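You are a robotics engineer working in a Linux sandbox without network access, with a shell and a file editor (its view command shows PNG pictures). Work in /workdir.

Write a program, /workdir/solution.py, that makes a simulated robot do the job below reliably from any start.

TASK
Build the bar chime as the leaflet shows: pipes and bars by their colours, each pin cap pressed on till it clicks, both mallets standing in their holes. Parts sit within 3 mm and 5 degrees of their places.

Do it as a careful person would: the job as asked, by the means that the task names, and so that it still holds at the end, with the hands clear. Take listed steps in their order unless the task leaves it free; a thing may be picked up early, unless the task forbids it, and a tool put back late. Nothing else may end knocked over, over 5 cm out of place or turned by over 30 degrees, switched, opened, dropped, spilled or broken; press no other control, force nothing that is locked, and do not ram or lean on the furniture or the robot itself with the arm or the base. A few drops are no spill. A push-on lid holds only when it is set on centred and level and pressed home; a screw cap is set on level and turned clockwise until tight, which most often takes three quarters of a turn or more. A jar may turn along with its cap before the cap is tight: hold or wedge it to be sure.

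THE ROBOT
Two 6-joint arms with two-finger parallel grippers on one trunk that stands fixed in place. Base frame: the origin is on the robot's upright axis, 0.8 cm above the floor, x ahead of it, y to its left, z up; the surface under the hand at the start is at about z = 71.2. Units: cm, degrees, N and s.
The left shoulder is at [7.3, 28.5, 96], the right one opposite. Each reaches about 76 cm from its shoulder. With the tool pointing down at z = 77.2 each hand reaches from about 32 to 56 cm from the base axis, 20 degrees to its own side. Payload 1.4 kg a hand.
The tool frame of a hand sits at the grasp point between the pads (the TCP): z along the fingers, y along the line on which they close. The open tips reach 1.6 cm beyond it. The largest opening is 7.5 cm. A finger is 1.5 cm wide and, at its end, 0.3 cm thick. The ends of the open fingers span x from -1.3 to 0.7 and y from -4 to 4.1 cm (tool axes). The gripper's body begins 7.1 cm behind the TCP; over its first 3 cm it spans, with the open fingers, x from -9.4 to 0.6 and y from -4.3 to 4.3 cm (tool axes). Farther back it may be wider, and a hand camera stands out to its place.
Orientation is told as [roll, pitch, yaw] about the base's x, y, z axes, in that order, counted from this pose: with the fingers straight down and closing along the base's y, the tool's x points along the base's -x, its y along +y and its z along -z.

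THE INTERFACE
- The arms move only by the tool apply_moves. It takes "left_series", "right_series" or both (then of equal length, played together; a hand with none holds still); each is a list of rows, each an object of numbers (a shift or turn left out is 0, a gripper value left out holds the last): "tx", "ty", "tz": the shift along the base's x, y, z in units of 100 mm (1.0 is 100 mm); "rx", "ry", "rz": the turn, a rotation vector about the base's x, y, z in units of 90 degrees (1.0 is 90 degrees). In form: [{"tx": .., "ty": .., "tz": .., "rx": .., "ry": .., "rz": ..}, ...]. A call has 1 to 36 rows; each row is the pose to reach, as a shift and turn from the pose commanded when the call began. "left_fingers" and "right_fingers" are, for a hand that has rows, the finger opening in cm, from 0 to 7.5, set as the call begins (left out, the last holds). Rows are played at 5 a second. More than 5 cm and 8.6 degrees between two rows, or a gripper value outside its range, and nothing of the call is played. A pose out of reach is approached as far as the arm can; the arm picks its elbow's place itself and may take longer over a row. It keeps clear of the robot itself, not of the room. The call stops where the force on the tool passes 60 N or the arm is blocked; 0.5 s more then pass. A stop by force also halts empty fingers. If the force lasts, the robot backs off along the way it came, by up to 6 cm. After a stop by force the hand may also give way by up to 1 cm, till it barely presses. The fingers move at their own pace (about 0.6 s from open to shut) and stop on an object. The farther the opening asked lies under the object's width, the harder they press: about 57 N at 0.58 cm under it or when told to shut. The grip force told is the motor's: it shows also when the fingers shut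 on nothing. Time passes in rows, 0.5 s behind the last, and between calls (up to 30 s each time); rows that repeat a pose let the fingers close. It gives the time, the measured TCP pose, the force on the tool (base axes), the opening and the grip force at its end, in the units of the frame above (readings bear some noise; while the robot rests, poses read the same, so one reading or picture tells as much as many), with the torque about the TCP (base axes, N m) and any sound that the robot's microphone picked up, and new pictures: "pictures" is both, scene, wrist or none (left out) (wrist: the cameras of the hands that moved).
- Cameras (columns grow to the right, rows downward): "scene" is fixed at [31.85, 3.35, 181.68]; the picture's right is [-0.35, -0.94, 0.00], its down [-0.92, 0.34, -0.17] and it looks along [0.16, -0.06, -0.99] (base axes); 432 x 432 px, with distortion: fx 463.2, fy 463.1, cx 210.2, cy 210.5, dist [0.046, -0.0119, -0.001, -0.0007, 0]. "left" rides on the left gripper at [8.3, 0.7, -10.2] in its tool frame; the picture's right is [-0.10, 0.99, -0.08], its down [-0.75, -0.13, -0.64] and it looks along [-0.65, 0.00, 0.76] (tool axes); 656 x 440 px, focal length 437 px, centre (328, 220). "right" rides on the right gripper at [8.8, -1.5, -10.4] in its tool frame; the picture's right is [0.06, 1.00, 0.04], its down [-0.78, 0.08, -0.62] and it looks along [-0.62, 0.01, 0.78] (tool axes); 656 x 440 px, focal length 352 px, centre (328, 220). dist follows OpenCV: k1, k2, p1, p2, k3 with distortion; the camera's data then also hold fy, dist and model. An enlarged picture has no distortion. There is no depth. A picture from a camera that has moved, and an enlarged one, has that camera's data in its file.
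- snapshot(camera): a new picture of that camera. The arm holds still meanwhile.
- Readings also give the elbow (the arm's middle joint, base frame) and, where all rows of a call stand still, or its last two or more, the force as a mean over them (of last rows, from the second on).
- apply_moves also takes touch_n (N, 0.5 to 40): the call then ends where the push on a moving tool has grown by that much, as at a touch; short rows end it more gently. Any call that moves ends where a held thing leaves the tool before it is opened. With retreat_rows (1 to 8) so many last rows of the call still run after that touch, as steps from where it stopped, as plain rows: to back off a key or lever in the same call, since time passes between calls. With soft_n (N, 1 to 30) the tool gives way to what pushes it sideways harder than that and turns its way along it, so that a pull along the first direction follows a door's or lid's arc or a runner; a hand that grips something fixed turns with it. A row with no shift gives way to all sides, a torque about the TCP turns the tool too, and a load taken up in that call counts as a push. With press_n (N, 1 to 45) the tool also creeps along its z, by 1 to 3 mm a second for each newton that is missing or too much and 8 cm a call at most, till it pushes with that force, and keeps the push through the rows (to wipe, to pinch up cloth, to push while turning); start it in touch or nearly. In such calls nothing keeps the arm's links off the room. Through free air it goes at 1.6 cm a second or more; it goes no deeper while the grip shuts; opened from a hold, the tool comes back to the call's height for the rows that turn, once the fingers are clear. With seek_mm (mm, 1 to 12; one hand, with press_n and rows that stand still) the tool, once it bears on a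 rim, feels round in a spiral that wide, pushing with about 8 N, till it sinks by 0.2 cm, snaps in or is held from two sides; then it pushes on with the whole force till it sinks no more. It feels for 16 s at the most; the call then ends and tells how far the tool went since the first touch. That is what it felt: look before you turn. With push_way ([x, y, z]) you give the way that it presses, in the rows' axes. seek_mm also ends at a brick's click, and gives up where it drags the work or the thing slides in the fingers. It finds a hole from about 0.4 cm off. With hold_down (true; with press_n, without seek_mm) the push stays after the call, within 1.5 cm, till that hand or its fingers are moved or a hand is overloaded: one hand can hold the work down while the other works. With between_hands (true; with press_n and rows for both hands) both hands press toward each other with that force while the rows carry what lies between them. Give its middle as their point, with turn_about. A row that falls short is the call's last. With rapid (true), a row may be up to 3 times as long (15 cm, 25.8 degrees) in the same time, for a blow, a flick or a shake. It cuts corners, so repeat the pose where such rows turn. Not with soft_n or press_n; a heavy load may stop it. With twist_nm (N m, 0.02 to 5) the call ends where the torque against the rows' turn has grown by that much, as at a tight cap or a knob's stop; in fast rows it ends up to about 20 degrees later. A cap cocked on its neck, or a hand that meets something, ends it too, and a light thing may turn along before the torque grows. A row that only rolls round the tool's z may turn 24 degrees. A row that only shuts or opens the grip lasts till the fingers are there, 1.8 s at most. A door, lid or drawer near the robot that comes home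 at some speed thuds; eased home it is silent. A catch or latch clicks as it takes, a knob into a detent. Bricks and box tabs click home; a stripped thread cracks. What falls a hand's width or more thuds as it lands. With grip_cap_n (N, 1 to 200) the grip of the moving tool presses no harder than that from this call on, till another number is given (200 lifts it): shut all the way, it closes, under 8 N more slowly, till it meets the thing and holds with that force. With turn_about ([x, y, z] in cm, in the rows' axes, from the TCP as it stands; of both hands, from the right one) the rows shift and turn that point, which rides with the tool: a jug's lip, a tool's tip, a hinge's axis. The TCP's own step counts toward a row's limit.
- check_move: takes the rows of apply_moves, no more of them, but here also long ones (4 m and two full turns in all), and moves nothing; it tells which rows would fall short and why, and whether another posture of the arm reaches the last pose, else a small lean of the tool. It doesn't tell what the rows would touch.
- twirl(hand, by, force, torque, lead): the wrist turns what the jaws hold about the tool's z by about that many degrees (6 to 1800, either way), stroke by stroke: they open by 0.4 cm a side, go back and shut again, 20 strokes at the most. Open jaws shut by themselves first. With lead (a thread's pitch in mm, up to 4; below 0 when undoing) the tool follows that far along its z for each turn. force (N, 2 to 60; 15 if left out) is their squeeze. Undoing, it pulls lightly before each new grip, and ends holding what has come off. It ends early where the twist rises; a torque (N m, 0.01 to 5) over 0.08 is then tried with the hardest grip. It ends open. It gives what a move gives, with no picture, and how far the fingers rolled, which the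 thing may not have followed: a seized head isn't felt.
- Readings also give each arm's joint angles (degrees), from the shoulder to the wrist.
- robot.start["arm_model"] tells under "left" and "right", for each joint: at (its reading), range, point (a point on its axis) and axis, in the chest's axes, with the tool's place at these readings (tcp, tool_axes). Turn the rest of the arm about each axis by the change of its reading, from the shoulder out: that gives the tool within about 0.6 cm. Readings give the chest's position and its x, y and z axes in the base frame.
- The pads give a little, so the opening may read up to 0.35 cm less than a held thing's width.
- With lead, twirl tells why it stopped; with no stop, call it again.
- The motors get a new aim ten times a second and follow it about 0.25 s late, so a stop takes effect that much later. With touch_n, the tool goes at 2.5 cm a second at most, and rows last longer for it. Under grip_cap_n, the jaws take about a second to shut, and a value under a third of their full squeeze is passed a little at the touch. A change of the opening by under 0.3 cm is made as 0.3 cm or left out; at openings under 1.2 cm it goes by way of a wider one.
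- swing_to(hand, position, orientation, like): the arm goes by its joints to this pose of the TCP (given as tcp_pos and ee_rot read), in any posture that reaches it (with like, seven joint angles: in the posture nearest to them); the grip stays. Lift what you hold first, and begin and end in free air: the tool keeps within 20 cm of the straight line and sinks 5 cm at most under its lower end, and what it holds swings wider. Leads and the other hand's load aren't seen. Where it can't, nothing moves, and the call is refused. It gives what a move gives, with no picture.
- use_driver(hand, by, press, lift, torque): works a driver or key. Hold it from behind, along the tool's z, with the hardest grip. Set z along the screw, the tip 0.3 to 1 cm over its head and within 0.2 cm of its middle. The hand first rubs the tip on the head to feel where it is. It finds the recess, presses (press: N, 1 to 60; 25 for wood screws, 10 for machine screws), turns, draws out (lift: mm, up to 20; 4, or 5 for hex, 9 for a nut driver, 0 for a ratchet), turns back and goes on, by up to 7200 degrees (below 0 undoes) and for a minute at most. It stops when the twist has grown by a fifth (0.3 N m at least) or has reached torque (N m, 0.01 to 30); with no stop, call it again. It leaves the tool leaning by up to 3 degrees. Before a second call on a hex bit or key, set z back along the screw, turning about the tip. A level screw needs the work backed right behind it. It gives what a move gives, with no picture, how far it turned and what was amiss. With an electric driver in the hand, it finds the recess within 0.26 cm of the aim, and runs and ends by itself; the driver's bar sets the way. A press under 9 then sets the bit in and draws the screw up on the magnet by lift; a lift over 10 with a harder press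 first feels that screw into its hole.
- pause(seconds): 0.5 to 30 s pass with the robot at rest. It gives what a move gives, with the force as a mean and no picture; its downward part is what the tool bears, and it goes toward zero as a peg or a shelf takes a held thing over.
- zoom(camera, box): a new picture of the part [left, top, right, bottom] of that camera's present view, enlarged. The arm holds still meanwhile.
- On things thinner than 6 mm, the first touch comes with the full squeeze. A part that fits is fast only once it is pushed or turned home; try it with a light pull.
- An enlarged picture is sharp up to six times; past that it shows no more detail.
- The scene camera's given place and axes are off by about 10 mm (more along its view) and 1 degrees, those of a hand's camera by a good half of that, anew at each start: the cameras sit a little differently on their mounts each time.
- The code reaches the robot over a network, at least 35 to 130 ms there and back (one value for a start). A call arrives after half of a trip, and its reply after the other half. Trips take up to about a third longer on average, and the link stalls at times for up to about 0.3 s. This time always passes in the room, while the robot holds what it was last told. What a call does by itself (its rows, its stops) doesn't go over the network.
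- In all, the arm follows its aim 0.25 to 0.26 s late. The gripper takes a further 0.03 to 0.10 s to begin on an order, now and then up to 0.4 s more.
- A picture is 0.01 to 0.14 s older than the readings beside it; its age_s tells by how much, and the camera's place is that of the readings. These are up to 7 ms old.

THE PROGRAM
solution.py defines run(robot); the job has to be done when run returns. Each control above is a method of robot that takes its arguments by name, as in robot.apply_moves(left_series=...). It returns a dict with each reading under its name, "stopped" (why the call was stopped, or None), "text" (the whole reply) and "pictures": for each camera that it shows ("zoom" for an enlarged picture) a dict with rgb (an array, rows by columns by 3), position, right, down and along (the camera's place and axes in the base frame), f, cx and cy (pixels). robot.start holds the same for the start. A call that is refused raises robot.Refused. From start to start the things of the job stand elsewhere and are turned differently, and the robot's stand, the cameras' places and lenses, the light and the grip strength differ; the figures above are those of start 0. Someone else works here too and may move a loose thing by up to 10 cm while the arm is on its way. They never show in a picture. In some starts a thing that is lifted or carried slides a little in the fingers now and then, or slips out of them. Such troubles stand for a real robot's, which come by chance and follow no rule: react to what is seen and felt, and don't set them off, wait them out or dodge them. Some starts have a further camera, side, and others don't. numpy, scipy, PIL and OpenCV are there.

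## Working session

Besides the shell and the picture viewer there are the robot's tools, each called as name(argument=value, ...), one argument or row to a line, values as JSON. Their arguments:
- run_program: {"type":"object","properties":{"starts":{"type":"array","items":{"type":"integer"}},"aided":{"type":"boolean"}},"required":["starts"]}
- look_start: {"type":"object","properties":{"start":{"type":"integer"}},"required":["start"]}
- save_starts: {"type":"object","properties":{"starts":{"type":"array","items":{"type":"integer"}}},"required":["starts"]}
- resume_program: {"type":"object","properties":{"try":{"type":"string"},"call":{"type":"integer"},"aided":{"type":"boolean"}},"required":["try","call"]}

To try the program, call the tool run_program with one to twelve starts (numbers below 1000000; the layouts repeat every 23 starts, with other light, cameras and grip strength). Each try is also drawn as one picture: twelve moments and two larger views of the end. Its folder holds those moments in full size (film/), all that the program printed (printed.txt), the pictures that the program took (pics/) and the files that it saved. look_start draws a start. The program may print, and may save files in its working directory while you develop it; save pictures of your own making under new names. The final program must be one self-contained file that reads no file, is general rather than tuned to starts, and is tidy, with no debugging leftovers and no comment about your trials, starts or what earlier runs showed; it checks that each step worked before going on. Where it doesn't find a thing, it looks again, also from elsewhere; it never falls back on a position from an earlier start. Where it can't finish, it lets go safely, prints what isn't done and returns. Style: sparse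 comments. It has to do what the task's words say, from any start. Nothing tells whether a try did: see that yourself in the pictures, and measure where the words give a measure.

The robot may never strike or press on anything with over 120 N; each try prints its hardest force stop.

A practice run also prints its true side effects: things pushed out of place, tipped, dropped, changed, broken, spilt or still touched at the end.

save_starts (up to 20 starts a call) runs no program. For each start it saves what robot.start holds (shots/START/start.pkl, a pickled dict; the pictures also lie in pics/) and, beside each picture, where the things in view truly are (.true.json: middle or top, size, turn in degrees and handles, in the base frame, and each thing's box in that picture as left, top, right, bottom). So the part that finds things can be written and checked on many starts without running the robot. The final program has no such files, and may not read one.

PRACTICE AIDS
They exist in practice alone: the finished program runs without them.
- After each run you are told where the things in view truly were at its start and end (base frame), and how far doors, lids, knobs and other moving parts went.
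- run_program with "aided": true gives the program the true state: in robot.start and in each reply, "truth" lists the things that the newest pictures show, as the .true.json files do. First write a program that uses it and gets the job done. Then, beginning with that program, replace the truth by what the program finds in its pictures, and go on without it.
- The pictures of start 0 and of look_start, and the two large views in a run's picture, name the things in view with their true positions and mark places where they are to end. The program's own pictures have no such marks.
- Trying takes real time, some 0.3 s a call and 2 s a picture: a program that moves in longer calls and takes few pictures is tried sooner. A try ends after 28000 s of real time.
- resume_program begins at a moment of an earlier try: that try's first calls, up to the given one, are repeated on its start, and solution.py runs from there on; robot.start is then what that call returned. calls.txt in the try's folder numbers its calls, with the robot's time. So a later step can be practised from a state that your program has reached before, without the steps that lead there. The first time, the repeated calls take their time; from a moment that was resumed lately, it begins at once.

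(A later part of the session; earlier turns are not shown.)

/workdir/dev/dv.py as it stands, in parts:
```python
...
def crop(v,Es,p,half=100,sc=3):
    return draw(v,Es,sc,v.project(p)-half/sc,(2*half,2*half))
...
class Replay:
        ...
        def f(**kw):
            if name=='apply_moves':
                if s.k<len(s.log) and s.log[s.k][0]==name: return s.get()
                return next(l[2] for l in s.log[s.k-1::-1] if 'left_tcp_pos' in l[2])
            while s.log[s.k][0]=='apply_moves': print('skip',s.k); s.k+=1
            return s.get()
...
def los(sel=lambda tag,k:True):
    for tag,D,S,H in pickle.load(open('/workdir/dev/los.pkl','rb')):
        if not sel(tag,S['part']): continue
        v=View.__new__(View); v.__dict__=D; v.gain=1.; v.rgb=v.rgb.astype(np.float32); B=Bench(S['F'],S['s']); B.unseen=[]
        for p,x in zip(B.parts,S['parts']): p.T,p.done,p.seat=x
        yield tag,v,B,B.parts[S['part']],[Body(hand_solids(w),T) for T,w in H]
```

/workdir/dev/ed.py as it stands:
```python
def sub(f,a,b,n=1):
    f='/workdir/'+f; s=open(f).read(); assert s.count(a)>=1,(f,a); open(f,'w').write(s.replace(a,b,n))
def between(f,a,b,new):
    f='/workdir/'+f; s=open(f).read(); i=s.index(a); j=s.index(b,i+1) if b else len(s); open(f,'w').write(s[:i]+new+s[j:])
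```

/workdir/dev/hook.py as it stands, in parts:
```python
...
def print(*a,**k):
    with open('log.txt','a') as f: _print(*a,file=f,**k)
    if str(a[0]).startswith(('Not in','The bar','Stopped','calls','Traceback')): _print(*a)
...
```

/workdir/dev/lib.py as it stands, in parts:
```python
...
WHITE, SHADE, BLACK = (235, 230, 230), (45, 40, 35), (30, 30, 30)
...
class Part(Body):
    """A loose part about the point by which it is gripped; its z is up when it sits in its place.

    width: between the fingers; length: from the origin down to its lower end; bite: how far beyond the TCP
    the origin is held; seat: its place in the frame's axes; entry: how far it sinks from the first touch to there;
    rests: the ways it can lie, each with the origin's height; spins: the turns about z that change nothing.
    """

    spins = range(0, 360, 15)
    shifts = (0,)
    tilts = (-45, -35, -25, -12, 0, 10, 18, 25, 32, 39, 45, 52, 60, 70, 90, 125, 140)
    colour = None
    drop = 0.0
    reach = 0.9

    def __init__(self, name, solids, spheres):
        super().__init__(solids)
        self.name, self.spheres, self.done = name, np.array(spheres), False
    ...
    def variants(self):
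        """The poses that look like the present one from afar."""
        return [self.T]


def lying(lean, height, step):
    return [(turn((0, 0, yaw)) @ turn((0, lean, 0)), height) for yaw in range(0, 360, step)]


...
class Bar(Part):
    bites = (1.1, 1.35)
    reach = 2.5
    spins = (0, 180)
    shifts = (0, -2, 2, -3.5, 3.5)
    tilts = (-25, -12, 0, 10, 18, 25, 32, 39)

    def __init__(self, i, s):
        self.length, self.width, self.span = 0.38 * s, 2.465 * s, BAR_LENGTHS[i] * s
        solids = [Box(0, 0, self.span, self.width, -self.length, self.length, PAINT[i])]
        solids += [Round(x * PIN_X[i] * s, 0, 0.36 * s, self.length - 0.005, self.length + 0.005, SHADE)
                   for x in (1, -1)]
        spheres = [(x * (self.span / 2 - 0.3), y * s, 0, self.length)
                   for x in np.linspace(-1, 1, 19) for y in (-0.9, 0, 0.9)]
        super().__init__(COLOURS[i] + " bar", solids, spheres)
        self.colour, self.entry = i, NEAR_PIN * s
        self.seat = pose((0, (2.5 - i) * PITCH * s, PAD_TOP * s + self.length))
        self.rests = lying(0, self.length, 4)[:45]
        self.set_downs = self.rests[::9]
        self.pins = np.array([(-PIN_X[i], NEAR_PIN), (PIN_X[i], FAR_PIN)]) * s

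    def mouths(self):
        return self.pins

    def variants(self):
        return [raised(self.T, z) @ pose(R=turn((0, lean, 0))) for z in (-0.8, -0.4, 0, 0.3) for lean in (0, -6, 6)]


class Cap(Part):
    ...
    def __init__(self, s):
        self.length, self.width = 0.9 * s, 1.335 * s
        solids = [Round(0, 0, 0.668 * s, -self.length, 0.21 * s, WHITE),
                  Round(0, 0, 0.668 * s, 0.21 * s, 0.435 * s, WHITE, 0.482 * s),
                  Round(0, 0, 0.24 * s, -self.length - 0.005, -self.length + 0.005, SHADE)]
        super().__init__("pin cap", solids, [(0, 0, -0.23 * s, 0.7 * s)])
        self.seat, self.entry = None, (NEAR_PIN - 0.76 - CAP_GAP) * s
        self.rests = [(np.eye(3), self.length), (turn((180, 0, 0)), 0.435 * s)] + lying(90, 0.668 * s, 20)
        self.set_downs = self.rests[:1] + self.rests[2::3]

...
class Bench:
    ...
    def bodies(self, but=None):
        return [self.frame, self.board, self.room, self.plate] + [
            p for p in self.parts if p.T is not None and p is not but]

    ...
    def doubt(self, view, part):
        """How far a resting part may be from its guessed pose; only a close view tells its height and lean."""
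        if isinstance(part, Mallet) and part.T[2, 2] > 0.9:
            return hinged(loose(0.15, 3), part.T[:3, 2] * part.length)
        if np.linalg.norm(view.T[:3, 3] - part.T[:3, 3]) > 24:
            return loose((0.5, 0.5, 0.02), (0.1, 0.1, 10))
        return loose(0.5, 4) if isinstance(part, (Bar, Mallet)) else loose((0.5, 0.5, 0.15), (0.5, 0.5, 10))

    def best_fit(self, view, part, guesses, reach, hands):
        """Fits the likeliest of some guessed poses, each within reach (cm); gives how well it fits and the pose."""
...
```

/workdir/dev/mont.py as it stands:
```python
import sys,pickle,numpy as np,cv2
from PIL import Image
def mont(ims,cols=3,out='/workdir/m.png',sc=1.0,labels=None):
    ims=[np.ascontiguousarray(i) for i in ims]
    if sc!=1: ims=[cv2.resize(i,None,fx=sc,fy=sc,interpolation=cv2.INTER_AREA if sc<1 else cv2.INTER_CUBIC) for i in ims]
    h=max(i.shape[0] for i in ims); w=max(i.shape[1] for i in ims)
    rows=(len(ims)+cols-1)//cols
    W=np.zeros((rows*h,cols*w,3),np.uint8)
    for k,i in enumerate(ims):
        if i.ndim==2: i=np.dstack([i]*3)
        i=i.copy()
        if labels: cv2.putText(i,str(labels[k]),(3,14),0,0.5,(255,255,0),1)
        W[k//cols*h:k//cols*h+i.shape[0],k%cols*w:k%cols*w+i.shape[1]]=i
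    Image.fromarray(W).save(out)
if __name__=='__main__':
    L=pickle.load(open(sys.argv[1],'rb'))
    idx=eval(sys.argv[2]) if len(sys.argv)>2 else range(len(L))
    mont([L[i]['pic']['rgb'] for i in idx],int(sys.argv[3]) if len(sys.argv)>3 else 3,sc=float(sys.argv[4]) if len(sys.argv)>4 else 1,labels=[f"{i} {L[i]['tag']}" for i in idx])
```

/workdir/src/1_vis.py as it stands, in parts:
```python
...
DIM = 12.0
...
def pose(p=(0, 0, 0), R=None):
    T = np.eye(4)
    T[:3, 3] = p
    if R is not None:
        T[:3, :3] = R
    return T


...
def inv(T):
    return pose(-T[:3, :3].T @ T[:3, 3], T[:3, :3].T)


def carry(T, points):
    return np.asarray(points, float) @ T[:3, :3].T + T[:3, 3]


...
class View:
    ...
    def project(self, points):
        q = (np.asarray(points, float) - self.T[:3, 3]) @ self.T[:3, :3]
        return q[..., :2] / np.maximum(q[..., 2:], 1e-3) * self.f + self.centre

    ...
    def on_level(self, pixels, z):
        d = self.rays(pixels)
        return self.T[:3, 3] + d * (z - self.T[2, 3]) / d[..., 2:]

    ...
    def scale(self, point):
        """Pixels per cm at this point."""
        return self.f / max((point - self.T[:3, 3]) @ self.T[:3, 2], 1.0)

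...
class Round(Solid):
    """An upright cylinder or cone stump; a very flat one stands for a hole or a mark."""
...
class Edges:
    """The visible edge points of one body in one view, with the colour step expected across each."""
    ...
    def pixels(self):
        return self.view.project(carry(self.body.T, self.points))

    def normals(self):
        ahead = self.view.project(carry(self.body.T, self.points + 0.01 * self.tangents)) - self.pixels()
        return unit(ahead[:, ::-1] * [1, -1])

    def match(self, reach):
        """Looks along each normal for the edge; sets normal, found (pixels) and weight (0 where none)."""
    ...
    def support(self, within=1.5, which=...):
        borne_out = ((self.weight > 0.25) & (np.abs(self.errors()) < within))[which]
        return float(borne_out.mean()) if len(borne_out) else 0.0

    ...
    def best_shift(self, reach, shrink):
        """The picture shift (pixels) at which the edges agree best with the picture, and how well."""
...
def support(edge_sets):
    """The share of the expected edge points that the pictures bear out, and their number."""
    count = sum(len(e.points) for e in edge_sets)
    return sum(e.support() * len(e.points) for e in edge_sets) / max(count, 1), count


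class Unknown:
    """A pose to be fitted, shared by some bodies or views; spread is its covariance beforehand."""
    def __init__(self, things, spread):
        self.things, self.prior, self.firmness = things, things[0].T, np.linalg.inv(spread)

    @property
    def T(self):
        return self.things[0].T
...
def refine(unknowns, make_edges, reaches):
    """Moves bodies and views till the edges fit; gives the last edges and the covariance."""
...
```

View /workdir/m.png

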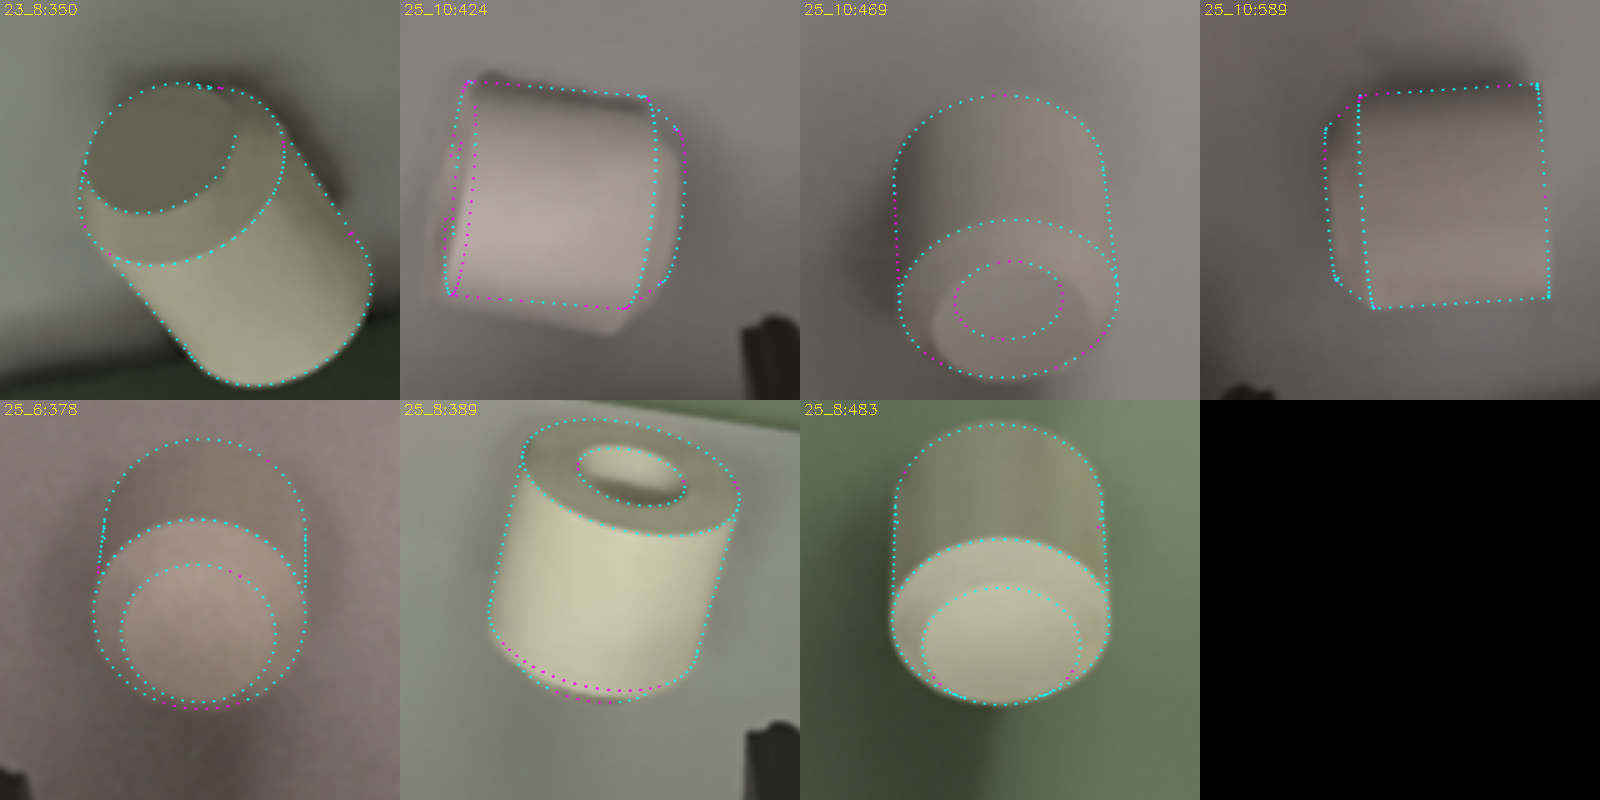

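```bash
cd /workdir/dev && cat > x5.py <<'E'
from dv import *
def solids(r,h0,h1,h2,rt,rh,s):
    return [Round(0,0,r*s,-h0*s,h1*s,WHITE),Round(0,0,r*s,h1*s,h2*s,WHITE,rt*s),Round(0,0,rh*s,-h0*s-.005,-h0*s+.005,WHITE),Round(0,0,rt*s,h2*s-.005,h2*s+.005,WHITE,drawn=False),Round(0,0,r*s,-h0*s-.003,-h0*s+.003,WHITE,drawn=False)]
FL=float(sys.argv[1]); HP=float(sys.argv[2]); BL=float(sys.argv[3])
def grain(rgb):
    light=np.log(cv2.GaussianBlur(rgb,(0,0),BL)+DIM)
    if HP: light=light-cv2.GaussianBlur(light,(0,0),HP)
    s=(cv2.Sobel(light,-1,1,0)+1j*cv2.Sobel(light,-1,0,1))/8
    e=np.mean(abs(s)**2,2)
    return np.mean(s**2,2)/(cv2.dilate(e,np.ones((5,5)))+FL**2)
def run_(E,F,n):
    F=np.pad(F,n); sc=np.zeros((2*n+1,2*n+1))
    for (x,y),w in zip(np.round(E.pixels()).astype(int),(E.normals()@[1,-1j])**2): sc+=(F[y:y+2*n+1,x:x+2*n+1]*w).real
    y,x=np.unravel_index(sc.argmax(),sc.shape); return np.array([x-n,y-n]),sc.max()/max(len(E.points),30)
ims=[];lab=[]; R=[]
for tag,v,B,p,H in los(lambda t,k:12<=k<18):
    p.solids=solids(.668,.9,.21,.435,.482,.33,B.s); p.rests=p.rests[:2]+lying(90,.668*B.s,10); v.gain=3; F=grain(v.rgb); v.rgb=cv2.GaussianBlur(v.rgb,(0,0),.8)
    fits=[]; rk=[]; T0=p.T
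    for k,T in enumerate(p.variants()):
        p.T=T; sc=v.scale(T[:3,3]); E=Edges(v,p,H,spacing=3,limit=150); sh,score=run_(E,F,int(min(1.3*sc,70)))
        rk.append((score,k,pose(v.on_level(v.project(T[:3,3])+sh,T[2,3]),T[:3,:3])))
    for s0,k,p.T in sorted(rk,key=lambda r:-r[0])[:6]:
        Es,_=refine([Unknown([p],B.doubt(v,p))],lambda:[Edges(v,p,H,spacing=3,limit=400)],(4,3,3,2))
        fits.append((round(run_(Edges(v,p,H,spacing=2),F,0)[1],2),k,round(s0,2),round(support(Es)[0],2),p.T))
    fits.sort(key=lambda f:-f[0]); p.T=fits[0][-1]; alt=[f for f in fits if f[-1][:3,2]@p.T[:3,2]<.9]; a=alt[0][0] if alt else 0
    E=Edges(v,p,H,3); E.match(2)
    ims.append(crop(v,[E],p.T[:3,3],56,56/v.scale(p.T[:3,3])/1.3)); lab.append(f"{fits[0][1]} {fits[0][0]*100:.0f}/{a*100:.0f}"); R.append((fits[0][0],a,fits[0][1]))
print(*lab,sep=', ')
mont(ims,14,labels=lab)
E
time python x5.py .006 0 1.0
```

```text
3 38/37, 0 54/38, 0 50/36, 0 62/49, 0 67/45, 0 33/25, 29 37/30, 1 13/13, 21 24/20, 1 21/7, 12 38/24, 12 34/27, 11 26/21, 12 24/20, 0 26/21, 0 69/55, 0 46/38, 0 63/43, 7 15/12, 0 60/37, 0 63/50, 24 69/60, 0 0/0, 11 22/18, 0 0/0, 20 53/44, 21 55/41, 21 21/15, 0 0/0, 2 52/49, 20 61/44, 30 21/20, 0 52/34, 28 47/32, 0 48/40, 0 43/38, 0 58/49, 0 54/45, 0 53/30, 29 43/27, 29 42/36, 0 62/37, 0 67/59, 0 61/52, 0 70/48, 0 59/39, 0 60/49, 0 55/35, 0 66/57, 0 76/26, 34 36/36, 0 52/40, 0 61/44, 0 62/54, 0 65/42, 0 63/42, 0 55/33, 0 56/35, 0 66/35, 0 62/49, 0 48/36, 0 63/49, 0 48/28, 0 64/56, 0 68/53, 0 73/61, 0 65/62, 0 52/37, 0 51/47, 0 60/33, 0 66/45, 0 67/45, 0 60/49, 1 41/34, 1 54/54, 0 51/43, 0 38/25, 0 59/37, 0 56/37, 0 63/40, 0 53/31, 0 58/43, 0 51/34, 0 41/27, 0 55/28, 0 71/57, 20 49/47, 3 52/50, 1 61/58, 0 61/46, 0 65/39, 0 58/38, 0 68/49
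real	0m45.676s
user	0m45.258s
sys	0m0.584s
```

View /workdir/m.png

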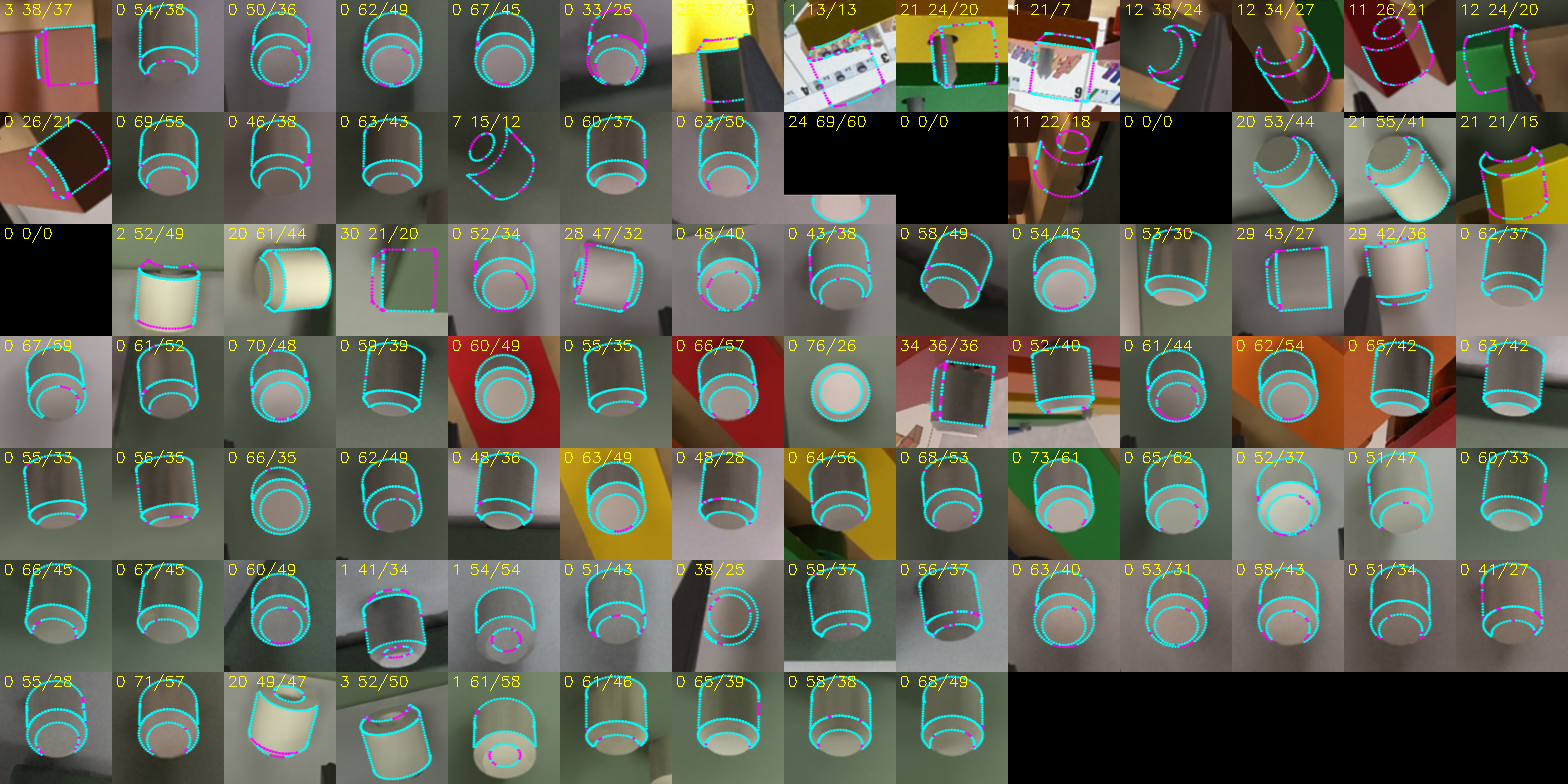

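```bash
cd /workdir/dev && python - <<'E'
s=open('x5.py').read()
s=s.replace(",Round(0,0,rt*s,h2*s-.005,h2*s+.005,WHITE,drawn=False),Round(0,0,r*s,-h0*s-.003,-h0*s+.003,WHITE,drawn=False)]","]")
s=s.replace("""    for (x,y),w in zip(np.round(E.pixels()).astype(int),(E.normals()@[1,-1j])**2): sc+=(F[y:y+2*n+1,x:x+2*n+1]*w).real""",
"""    P=E.pixels(); L=1/np.exp(-cdist(P,P)**2/18).sum(1)*7.5/E.view.scale(E.body.T[:3,3])
    for (x,y),w,l in zip(np.round(P).astype(int),(E.normals()@[1,-1j])**2,L): sc+=l*((F[y:y+2*n+1,x:x+2*n+1]*w).real-PEN)""")
s=s.replace("sc.max()/max(len(E.points),30)","sc.max()/8").replace("BL=float(sys.argv[3])","BL=float(sys.argv[3]); PEN=float(sys.argv[4]); DI=int(sys.argv[5])").replace("np.ones((5,5))","np.ones((DI,DI))")
s=s.replace("print(*lab,sep=', ')","""neg=[0,6,7,8,9,10,11,12,13,14,18,23,27,31]; skip=[21,22,24,28,5]; ly={25:20,26:21,29:20,30:20,33:28,39:29,40:29,86:20,87:21}
bad=[];mg=[];pos=[]
for i,(a,b,k) in enumerate(R):
    if i in neg+skip: continue
    ok=abs(k-ly[i])<=2 if i in ly else k==0
    pos.append(a)
    if ok: mg.append(a-b)
    else: bad.append((i,k,a,b))
print(sys.argv[1:],'neg',np.sort([R[i][0] for i in neg])[-4:],'pos',np.sort(pos)[:4],'margins',np.sort(mg)[:6],round(np.median(mg),2),'bad',np.array(bad).tolist())""")
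open('x5.py','w').write(s)
E
(python x5.py .006 0 1.0 .1 5; python x5.py .003 0 1.0 .1 5;  python x5.py .004 3 1.0 .1 5 ) & (python x5.py .006 0 1.0 .1 1; python x5.py .004 0 1.0 .1 3;  python x5.py .003 0 1.4 .1 5); wait
```

```text
['.006', '0', '1.0', '.1', '5'] neg [0.17 0.2  0.22 0.28] pos [0.21 0.26 0.3  0.3 ] margins [0.   0.   0.   0.   0.01 0.01] 0.11 bad [[15.0, 1.0, 0.57, 0.53], [36.0, 1.0, 0.52, 0.49], [37.0, 1.0, 0.49, 0.44], [40.0, 18.0, 0.26, 0.22], [48.0, 1.0, 0.54, 0.53], [53.0, 1.0, 0.52, 0.51], [63.0, 1.0, 0.54, 0.51], [65.0, 1.0, 0.6, 0.59], [66.0, 1.0, 0.64, 0.55], [68.0, 1.0, 0.43, 0.4], [72.0, 1.0, 0.51, 0.5], [85.0, 1.0, 0.62, 0.6], [88.0, 1.0, 0.64, 0.47]]
['.006', '0', '1.0', '.1', '1'] neg [0.28 0.3  0.32 0.41] pos [0.33 0.42 0.46 0.49] margins [0.01 0.01 0.01 0.02 0.02 0.02] 0.13 bad [[40.0, 19.0, 0.42, 0.42], [73.0, 1.0, 0.52, 0.48], [88.0, 1.0, 0.81, 0.8]]
['.003', '0', '1.0', '.1', '5'] neg [0.16 0.2  0.23 0.28] pos [0.22 0.27 0.3  0.33] margins [0.   0.01 0.01 0.01 0.01 0.01] 0.11 bad [[15.0, 1.0, 0.57, 0.54], [35.0, 1.0, 0.33, 0.29], [36.0, 1.0, 0.52, 0.5], [37.0, 1.0, 0.49, 0.45], [40.0, 18.0, 0.27, 0.19], [48.0, 1.0, 0.55, 0.53], [53.0, 1.0, 0.52, 0.51], [59.0, 1.0, 0.52, 0.51], [63.0, 1.0, 0.54, 0.52], [65.0, 1.0, 0.6, 0.6], [66.0, 1.0, 0.65, 0.56], [68.0, 1.0, 0.44, 0.42], [72.0, 1.0, 0.52, 0.5], [85.0, 1.0, 0.62, 0.61], [88.0, 1.0, 0.65, 0.47]]
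['.004', '0', '1.0', '.1', '3'] neg [0.2  0.24 0.24 0.29] pos [0.27 0.33 0.34 0.37] margins [0.   0.   0.01 0.01 0.01 0.01] 0.11 bad [[15.0, 1.0, 0.61, 0.59], [35.0, 1.0, 0.37, 0.36], [36.0, 1.0, 0.57, 0.55], [37.0, 1.0, 0.54, 0.51], [40.0, 19.0, 0.33, 0.24], [63.0, 1.0, 0.58, 0.56], [66.0, 1.0, 0.68, 0.61], [68.0, 1.0, 0.51, 0.47], [88.0, 1.0, 0.69, 0.52]]
['.004', '3', '1.0', '.1', '5'] neg [0.14 0.16 0.17 0.24] pos [0.23 0.24 0.24 0.26] margins [0.   0.   0.   0.01 0.01 0.02] 0.1 bad [[3.0, 1.0, 0.44, 0.36], [15.0, 1.0, 0.51, 0.44], [20.0, 1.0, 0.43, 0.42], [34.0, 1.0, 0.31, 0.3], [36.0, 1.0, 0.48, 0.44], [37.0, 1.0, 0.47, 0.29], [43.0, 1.0, 0.44, 0.42], [46.0, 1.0, 0.43, 0.26], [48.0, 1.0, 0.45, 0.4], [53.0, 1.0, 0.43, 0.42], [59.0, 1.0, 0.47, 0.45], [63.0, 1.0, 0.41, 0.37], [65.0, 1.0, 0.53, 0.49], [66.0, 1.0, 0.58, 0.44], [68.0, 1.0, 0.38, 0.35], [72.0, 1.0, 0.45, 0.36], [74.0, 1.0, 0.34, 0.31], [75.0, 1.0, 0.26, 0.26], [85.0, 1.0, 0.54, 0.49], [88.0, 1.0, 0.57, 0.36]]
['.003', '0', '1.4', '.1', '5'] neg [0.21 0.21 0.22 0.29] pos [0.19 0.29 0.31 0.35] margins [0.   0.   0.   0.   0.01 0.01] 0.11 bad [[15.0, 1.0, 0.6, 0.57], [36.0, 1.0, 0.53, 0.53], [37.0, 1.0, 0.51, 0.5], [40.0, 19.0, 0.29, 0.21], [43.0, 1.0, 0.49, 0.49], [63.0, 1.0, 0.57, 0.55], [66.0, 1.0, 0.67, 0.6], [68.0, 1.0, 0.46, 0.44], [85.0, 1.0, 0.65, 0.64], [88.0, 1.0, 0.68, 0.53]]
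```

```bash
cd /workdir/dev && cat > x6.py <<'E'
from dv import *
ims=[];lab=[]; out=[]
for tag,v,B,p,H in los(lambda t,k:k<12 or k>=18):
    T0=p.T; share,T=B.best_fit(v,p,p.variants(),1.0,H); out.append((type(p).__name__,share))
    if share>.72 and abs((T-T0)[2,3])<.4: continue
    if isinstance(p,Bar) and share>.72: continue
    p.T=T0 if T is None else T
    E=Edges(v,p,B.bodies(p)+H,3); E.match(2)
    ims.append(crop(v,[E],carry(T0,(p.low+p.high)/2),130,130/v.scale(T0[:3,3])/(.8+.5*np.max(p.high-p.low)))); lab.append(f"{tag[1:]} {p.name[:3]} {share:.2f} {(p.T-T0)[2,3]:.2f}")
mont(ims,6,labels=lab)
for k in ('Pipe','Bar','Mallet'): print(k,np.percentile([s for n,s in out if n==k],[10,25,50,90]))
E
python x6.py
```

```text
Pipe [0.42 0.78 0.84 0.94]
Bar [0.92 0.98 0.99 1.  ]
Mallet [0.97 0.99 1.   1.  ]
```

View /workdir/m.png

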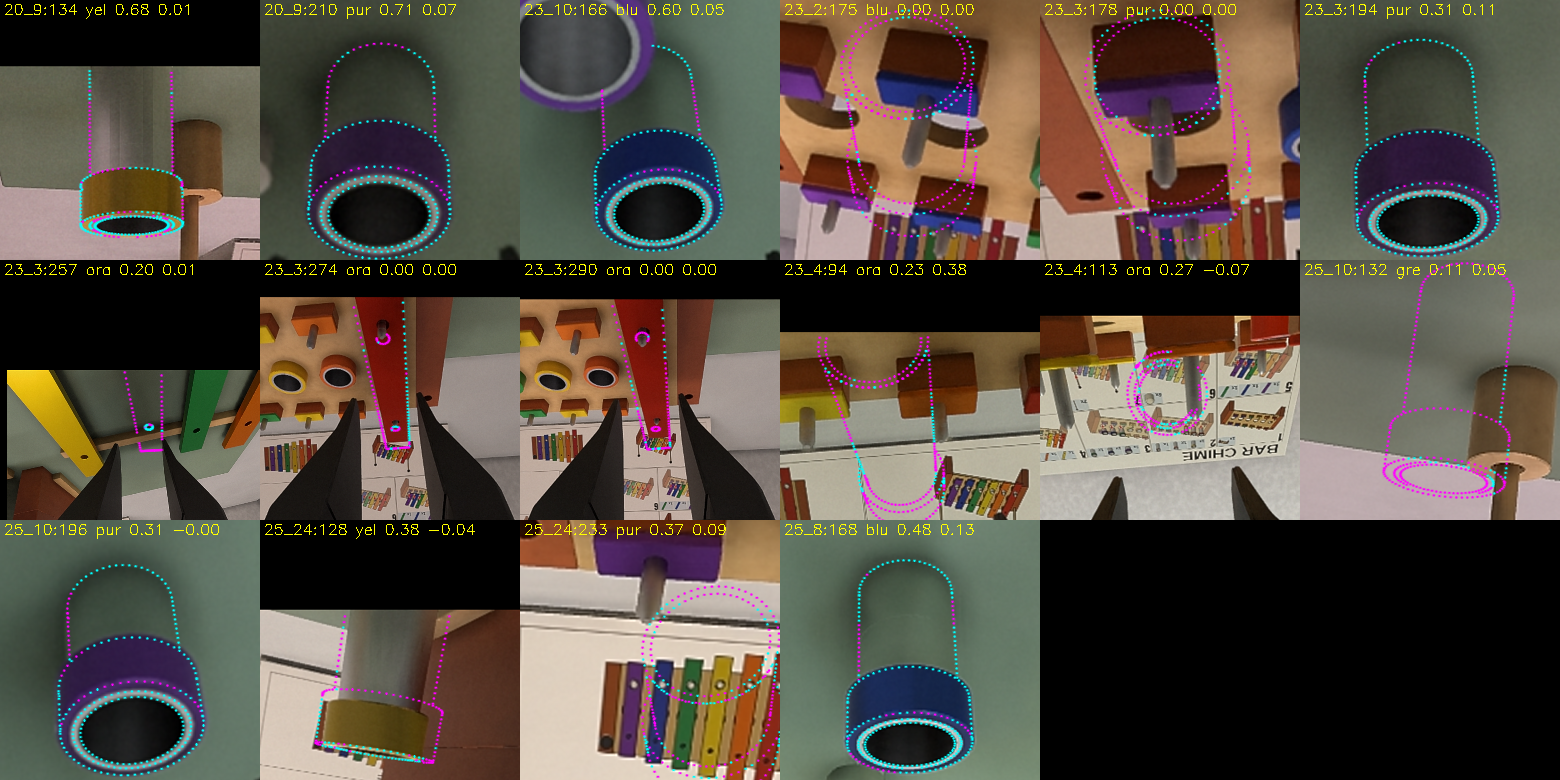

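```bash
cd /workdir/dev && diff -r ../src src_025; cat > x7.py <<'E'
from dv import *
for tag,v,B,p,H in los(lambda t,k:t in('023_3:194','025_10:196','025_8:168')):
    T0=p.T; sc=v.scale(T0[:3,3]); E=Edges(v,p,H,spacing=3,limit=100)
    print(tag,round(sc),[E.best_shift(r*sc,k) for r in (1,1.6) for k in (2,3)])
    sh,_=E.best_shift(sc,1+int(sc/16)); p.T=pose(v.on_level(v.project(T0[:3,3])+sh,T0[2,3])); U=Unknown([p],B.doubt(v,p))
    for r in (8,5,3,2,2,2):
        Es,_=refine([U],lambda:[Edges(v,p,B.bodies(p)+H,spacing=3,limit=400)],(r,)); print('  ',r,round(support(Es)[0],2),(p.T-T0)[:3,3],v.project(p.T[:3,3])-v.project(T0[:3,3]))
E
python x7.py
```

```text
diff -r ../src/1_vis.py src_025/1_vis.py
90c90
<         self.tint, self.gain = 0j, 1.0
---
>         self.tint = 0j
118c118
<         return g / (np.linalg.norm(g, axis=2, keepdims=True) + 0.04 / self.gain)
---
>         return g / (np.linalg.norm(g, axis=2, keepdims=True) + 0.04)
363c363
<         size, contrast = np.linalg.norm(slope, axis=2), np.linalg.norm(step, axis=2) * self.view.gain
---
>         size, contrast = np.linalg.norm(slope, axis=2), np.linalg.norm(step, axis=2)
023_3:194 27 [(array([-4., 10.]), 0.5703895950317383), (array([-3.,  9.]), 0.5570067977905273), (array([-4., 10.]), 0.5703895950317383), (array([-3.,  9.]), 0.5570067977905273)]
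   8 0.87 [ 0.04 -0.28  0.23] [-3.61  9.19]
   5 0.91 [ 0.12 -0.37  0.15] [-3.53  9.12]
   3 0.69 [ 0.2  -0.46  0.08] [-3.53  9.16]
   2 0.76 [ 0.23 -0.5   0.05] [-3.53  9.22]
   2 0.95 [ 0.03 -0.26  0.23] [-3.51  9.01]
   2 0.87 [ 0.04 -0.28  0.22] [-3.53  9.04]
025_10:196 24 [(array([-2.,  8.]), 0.5631288528442383), (array([-3.,  6.]), 0.49445499420166017), (array([-2.,  8.]), 0.5631288528442383), (array([-3.,  6.]), 0.49445499420166017)]
   8 0.85 [ 0.02 -0.28  0.18] [-2.41  7.64]
   5 0.68 [ 0.08 -0.39  0.06] [-2.45  7.43]
   3 0.14 [ 0.11 -0.43  0.02] [-2.4   7.48]
   2 0.28 [ 0.11 -0.43  0.02] [-2.37  7.49]
   2 0.32 [ 0.15 -0.49 -0.04] [-2.39  7.52]
   2 0.52 [ 0.15 -0.49 -0.04] [-2.36  7.53]
025_8:168 26 [(array([-2.,  8.]), 0.5161936569213867), (array([0., 9.]), 0.46422481536865234), (array([-2.,  8.]), 0.5161936569213867), (array([0., 9.]), 0.46422481536865234)]
   8 0.86 [ 0.09 -0.26  0.22] [-1.22  8.56]
   5 0.73 [ 0.16 -0.39  0.14] [-1.2   8.69]
   3 0.3 [ 0.2  -0.46  0.1 ] [-1.18  8.71]
   2 0.33 [ 0.16 -0.39  0.14] [-1.21  8.74]
   2 0.15 [ 0.17 -0.4   0.14] [-1.2   8.73]
   2 0.8 [ 0.1  -0.28  0.21] [-1.16  8.66]
```

```bash
cd /workdir/dev && cat > e1.py <<'E'
from ed import *
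f='src/1_vis.py'
sub(f,"""things[0].T, np.linalg.inv(spread)
""","""things[0].T, np.linalg.inv(spread)
        if getattr(things[0], "is_round", False):  # its spin doesn't show, so it is held
            self.firmness[3:, 3:] += 100 * np.outer(self.prior[:3, 2], self.prior[:3, 2])
""")
f='src/2_kit.py'
sub(f,"    spins = range(0, 360, 15)\n","    is_round = True\n    spins = range(0, 360, 15)\n")
sub(f,"    spins = (0, 180)\n","    is_round = False\n    spins = (0, 180)\n")
sub(f,"Round(0, 0, 0.24 * s, -self.length - 0.005, -self.length + 0.005, SHADE)","Round(0, 0, 0.33 * s, -self.length - 0.005, -self.length + 0.005, WHITE)")
E
python e1.py; cat ../src/*.py > lib.py; python x7.py | cut -c1-12 | tr '\n' ' '; echo; (python x6.py; python x5.py .012 0 1.0 .1 1) & (python x5.py .006 0 .7 .1 1; python x5.py .006 0 1.0 .2 1; python x5.py .006 0 1.0 .1 1); wait
```

```text
023_3:194 27    8 0.87 [     5 0.92 [     3 0.94 [     2 0.95 [     2 0.95 [     2 0.95 [  025_10:196 2    8 0.85 [     5 0.91 [-    3 0.93 [-    2 0.93 [-    2 0.94 [-    2 0.94 [- 025_8:168 26    8 0.86 [     5 0.88 [     3 0.87 [     2 0.88 [     2 0.88 [     2 0.88 [  
Pipe [0.72 0.8  0.86 0.95]
Bar [0.92 0.98 0.99 1.  ]
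Mallet [0.97 0.98 1.   1.  ]
['.006', '0', '.7', '.1', '1'] neg [0.27 0.34 0.35 0.37] pos [0.37 0.45 0.46 0.47] margins [0.01 0.02 0.03 0.03 0.03 0.04] 0.13 bad [[40.0, 19.0, 0.45, 0.44]]
['.012', '0', '1.0', '.1', '1'] neg [0.26 0.31 0.32 0.39] pos [0.28 0.37 0.41 0.42] margins [0.01 0.01 0.02 0.02 0.02 0.03] 0.12 bad [[88.0, 1.0, 0.77, 0.77]]
['.006', '0', '1.0', '.2', '1'] neg [0.2  0.22 0.25 0.33] pos [0.25 0.34 0.38 0.4 ] margins [0.01 0.03 0.03 0.03 0.03 0.04] 0.13 bad [[40.0, 19.0, 0.34, 0.34]]
['.006', '0', '1.0', '.1', '1'] neg [0.28 0.3  0.32 0.41] pos [0.33 0.42 0.46 0.49] margins [0.02 0.02 0.02 0.03 0.03 0.04] 0.13 bad [[40.0, 19.0, 0.42, 0.42], [88.0, 1.0, 0.81, 0.81]]
```

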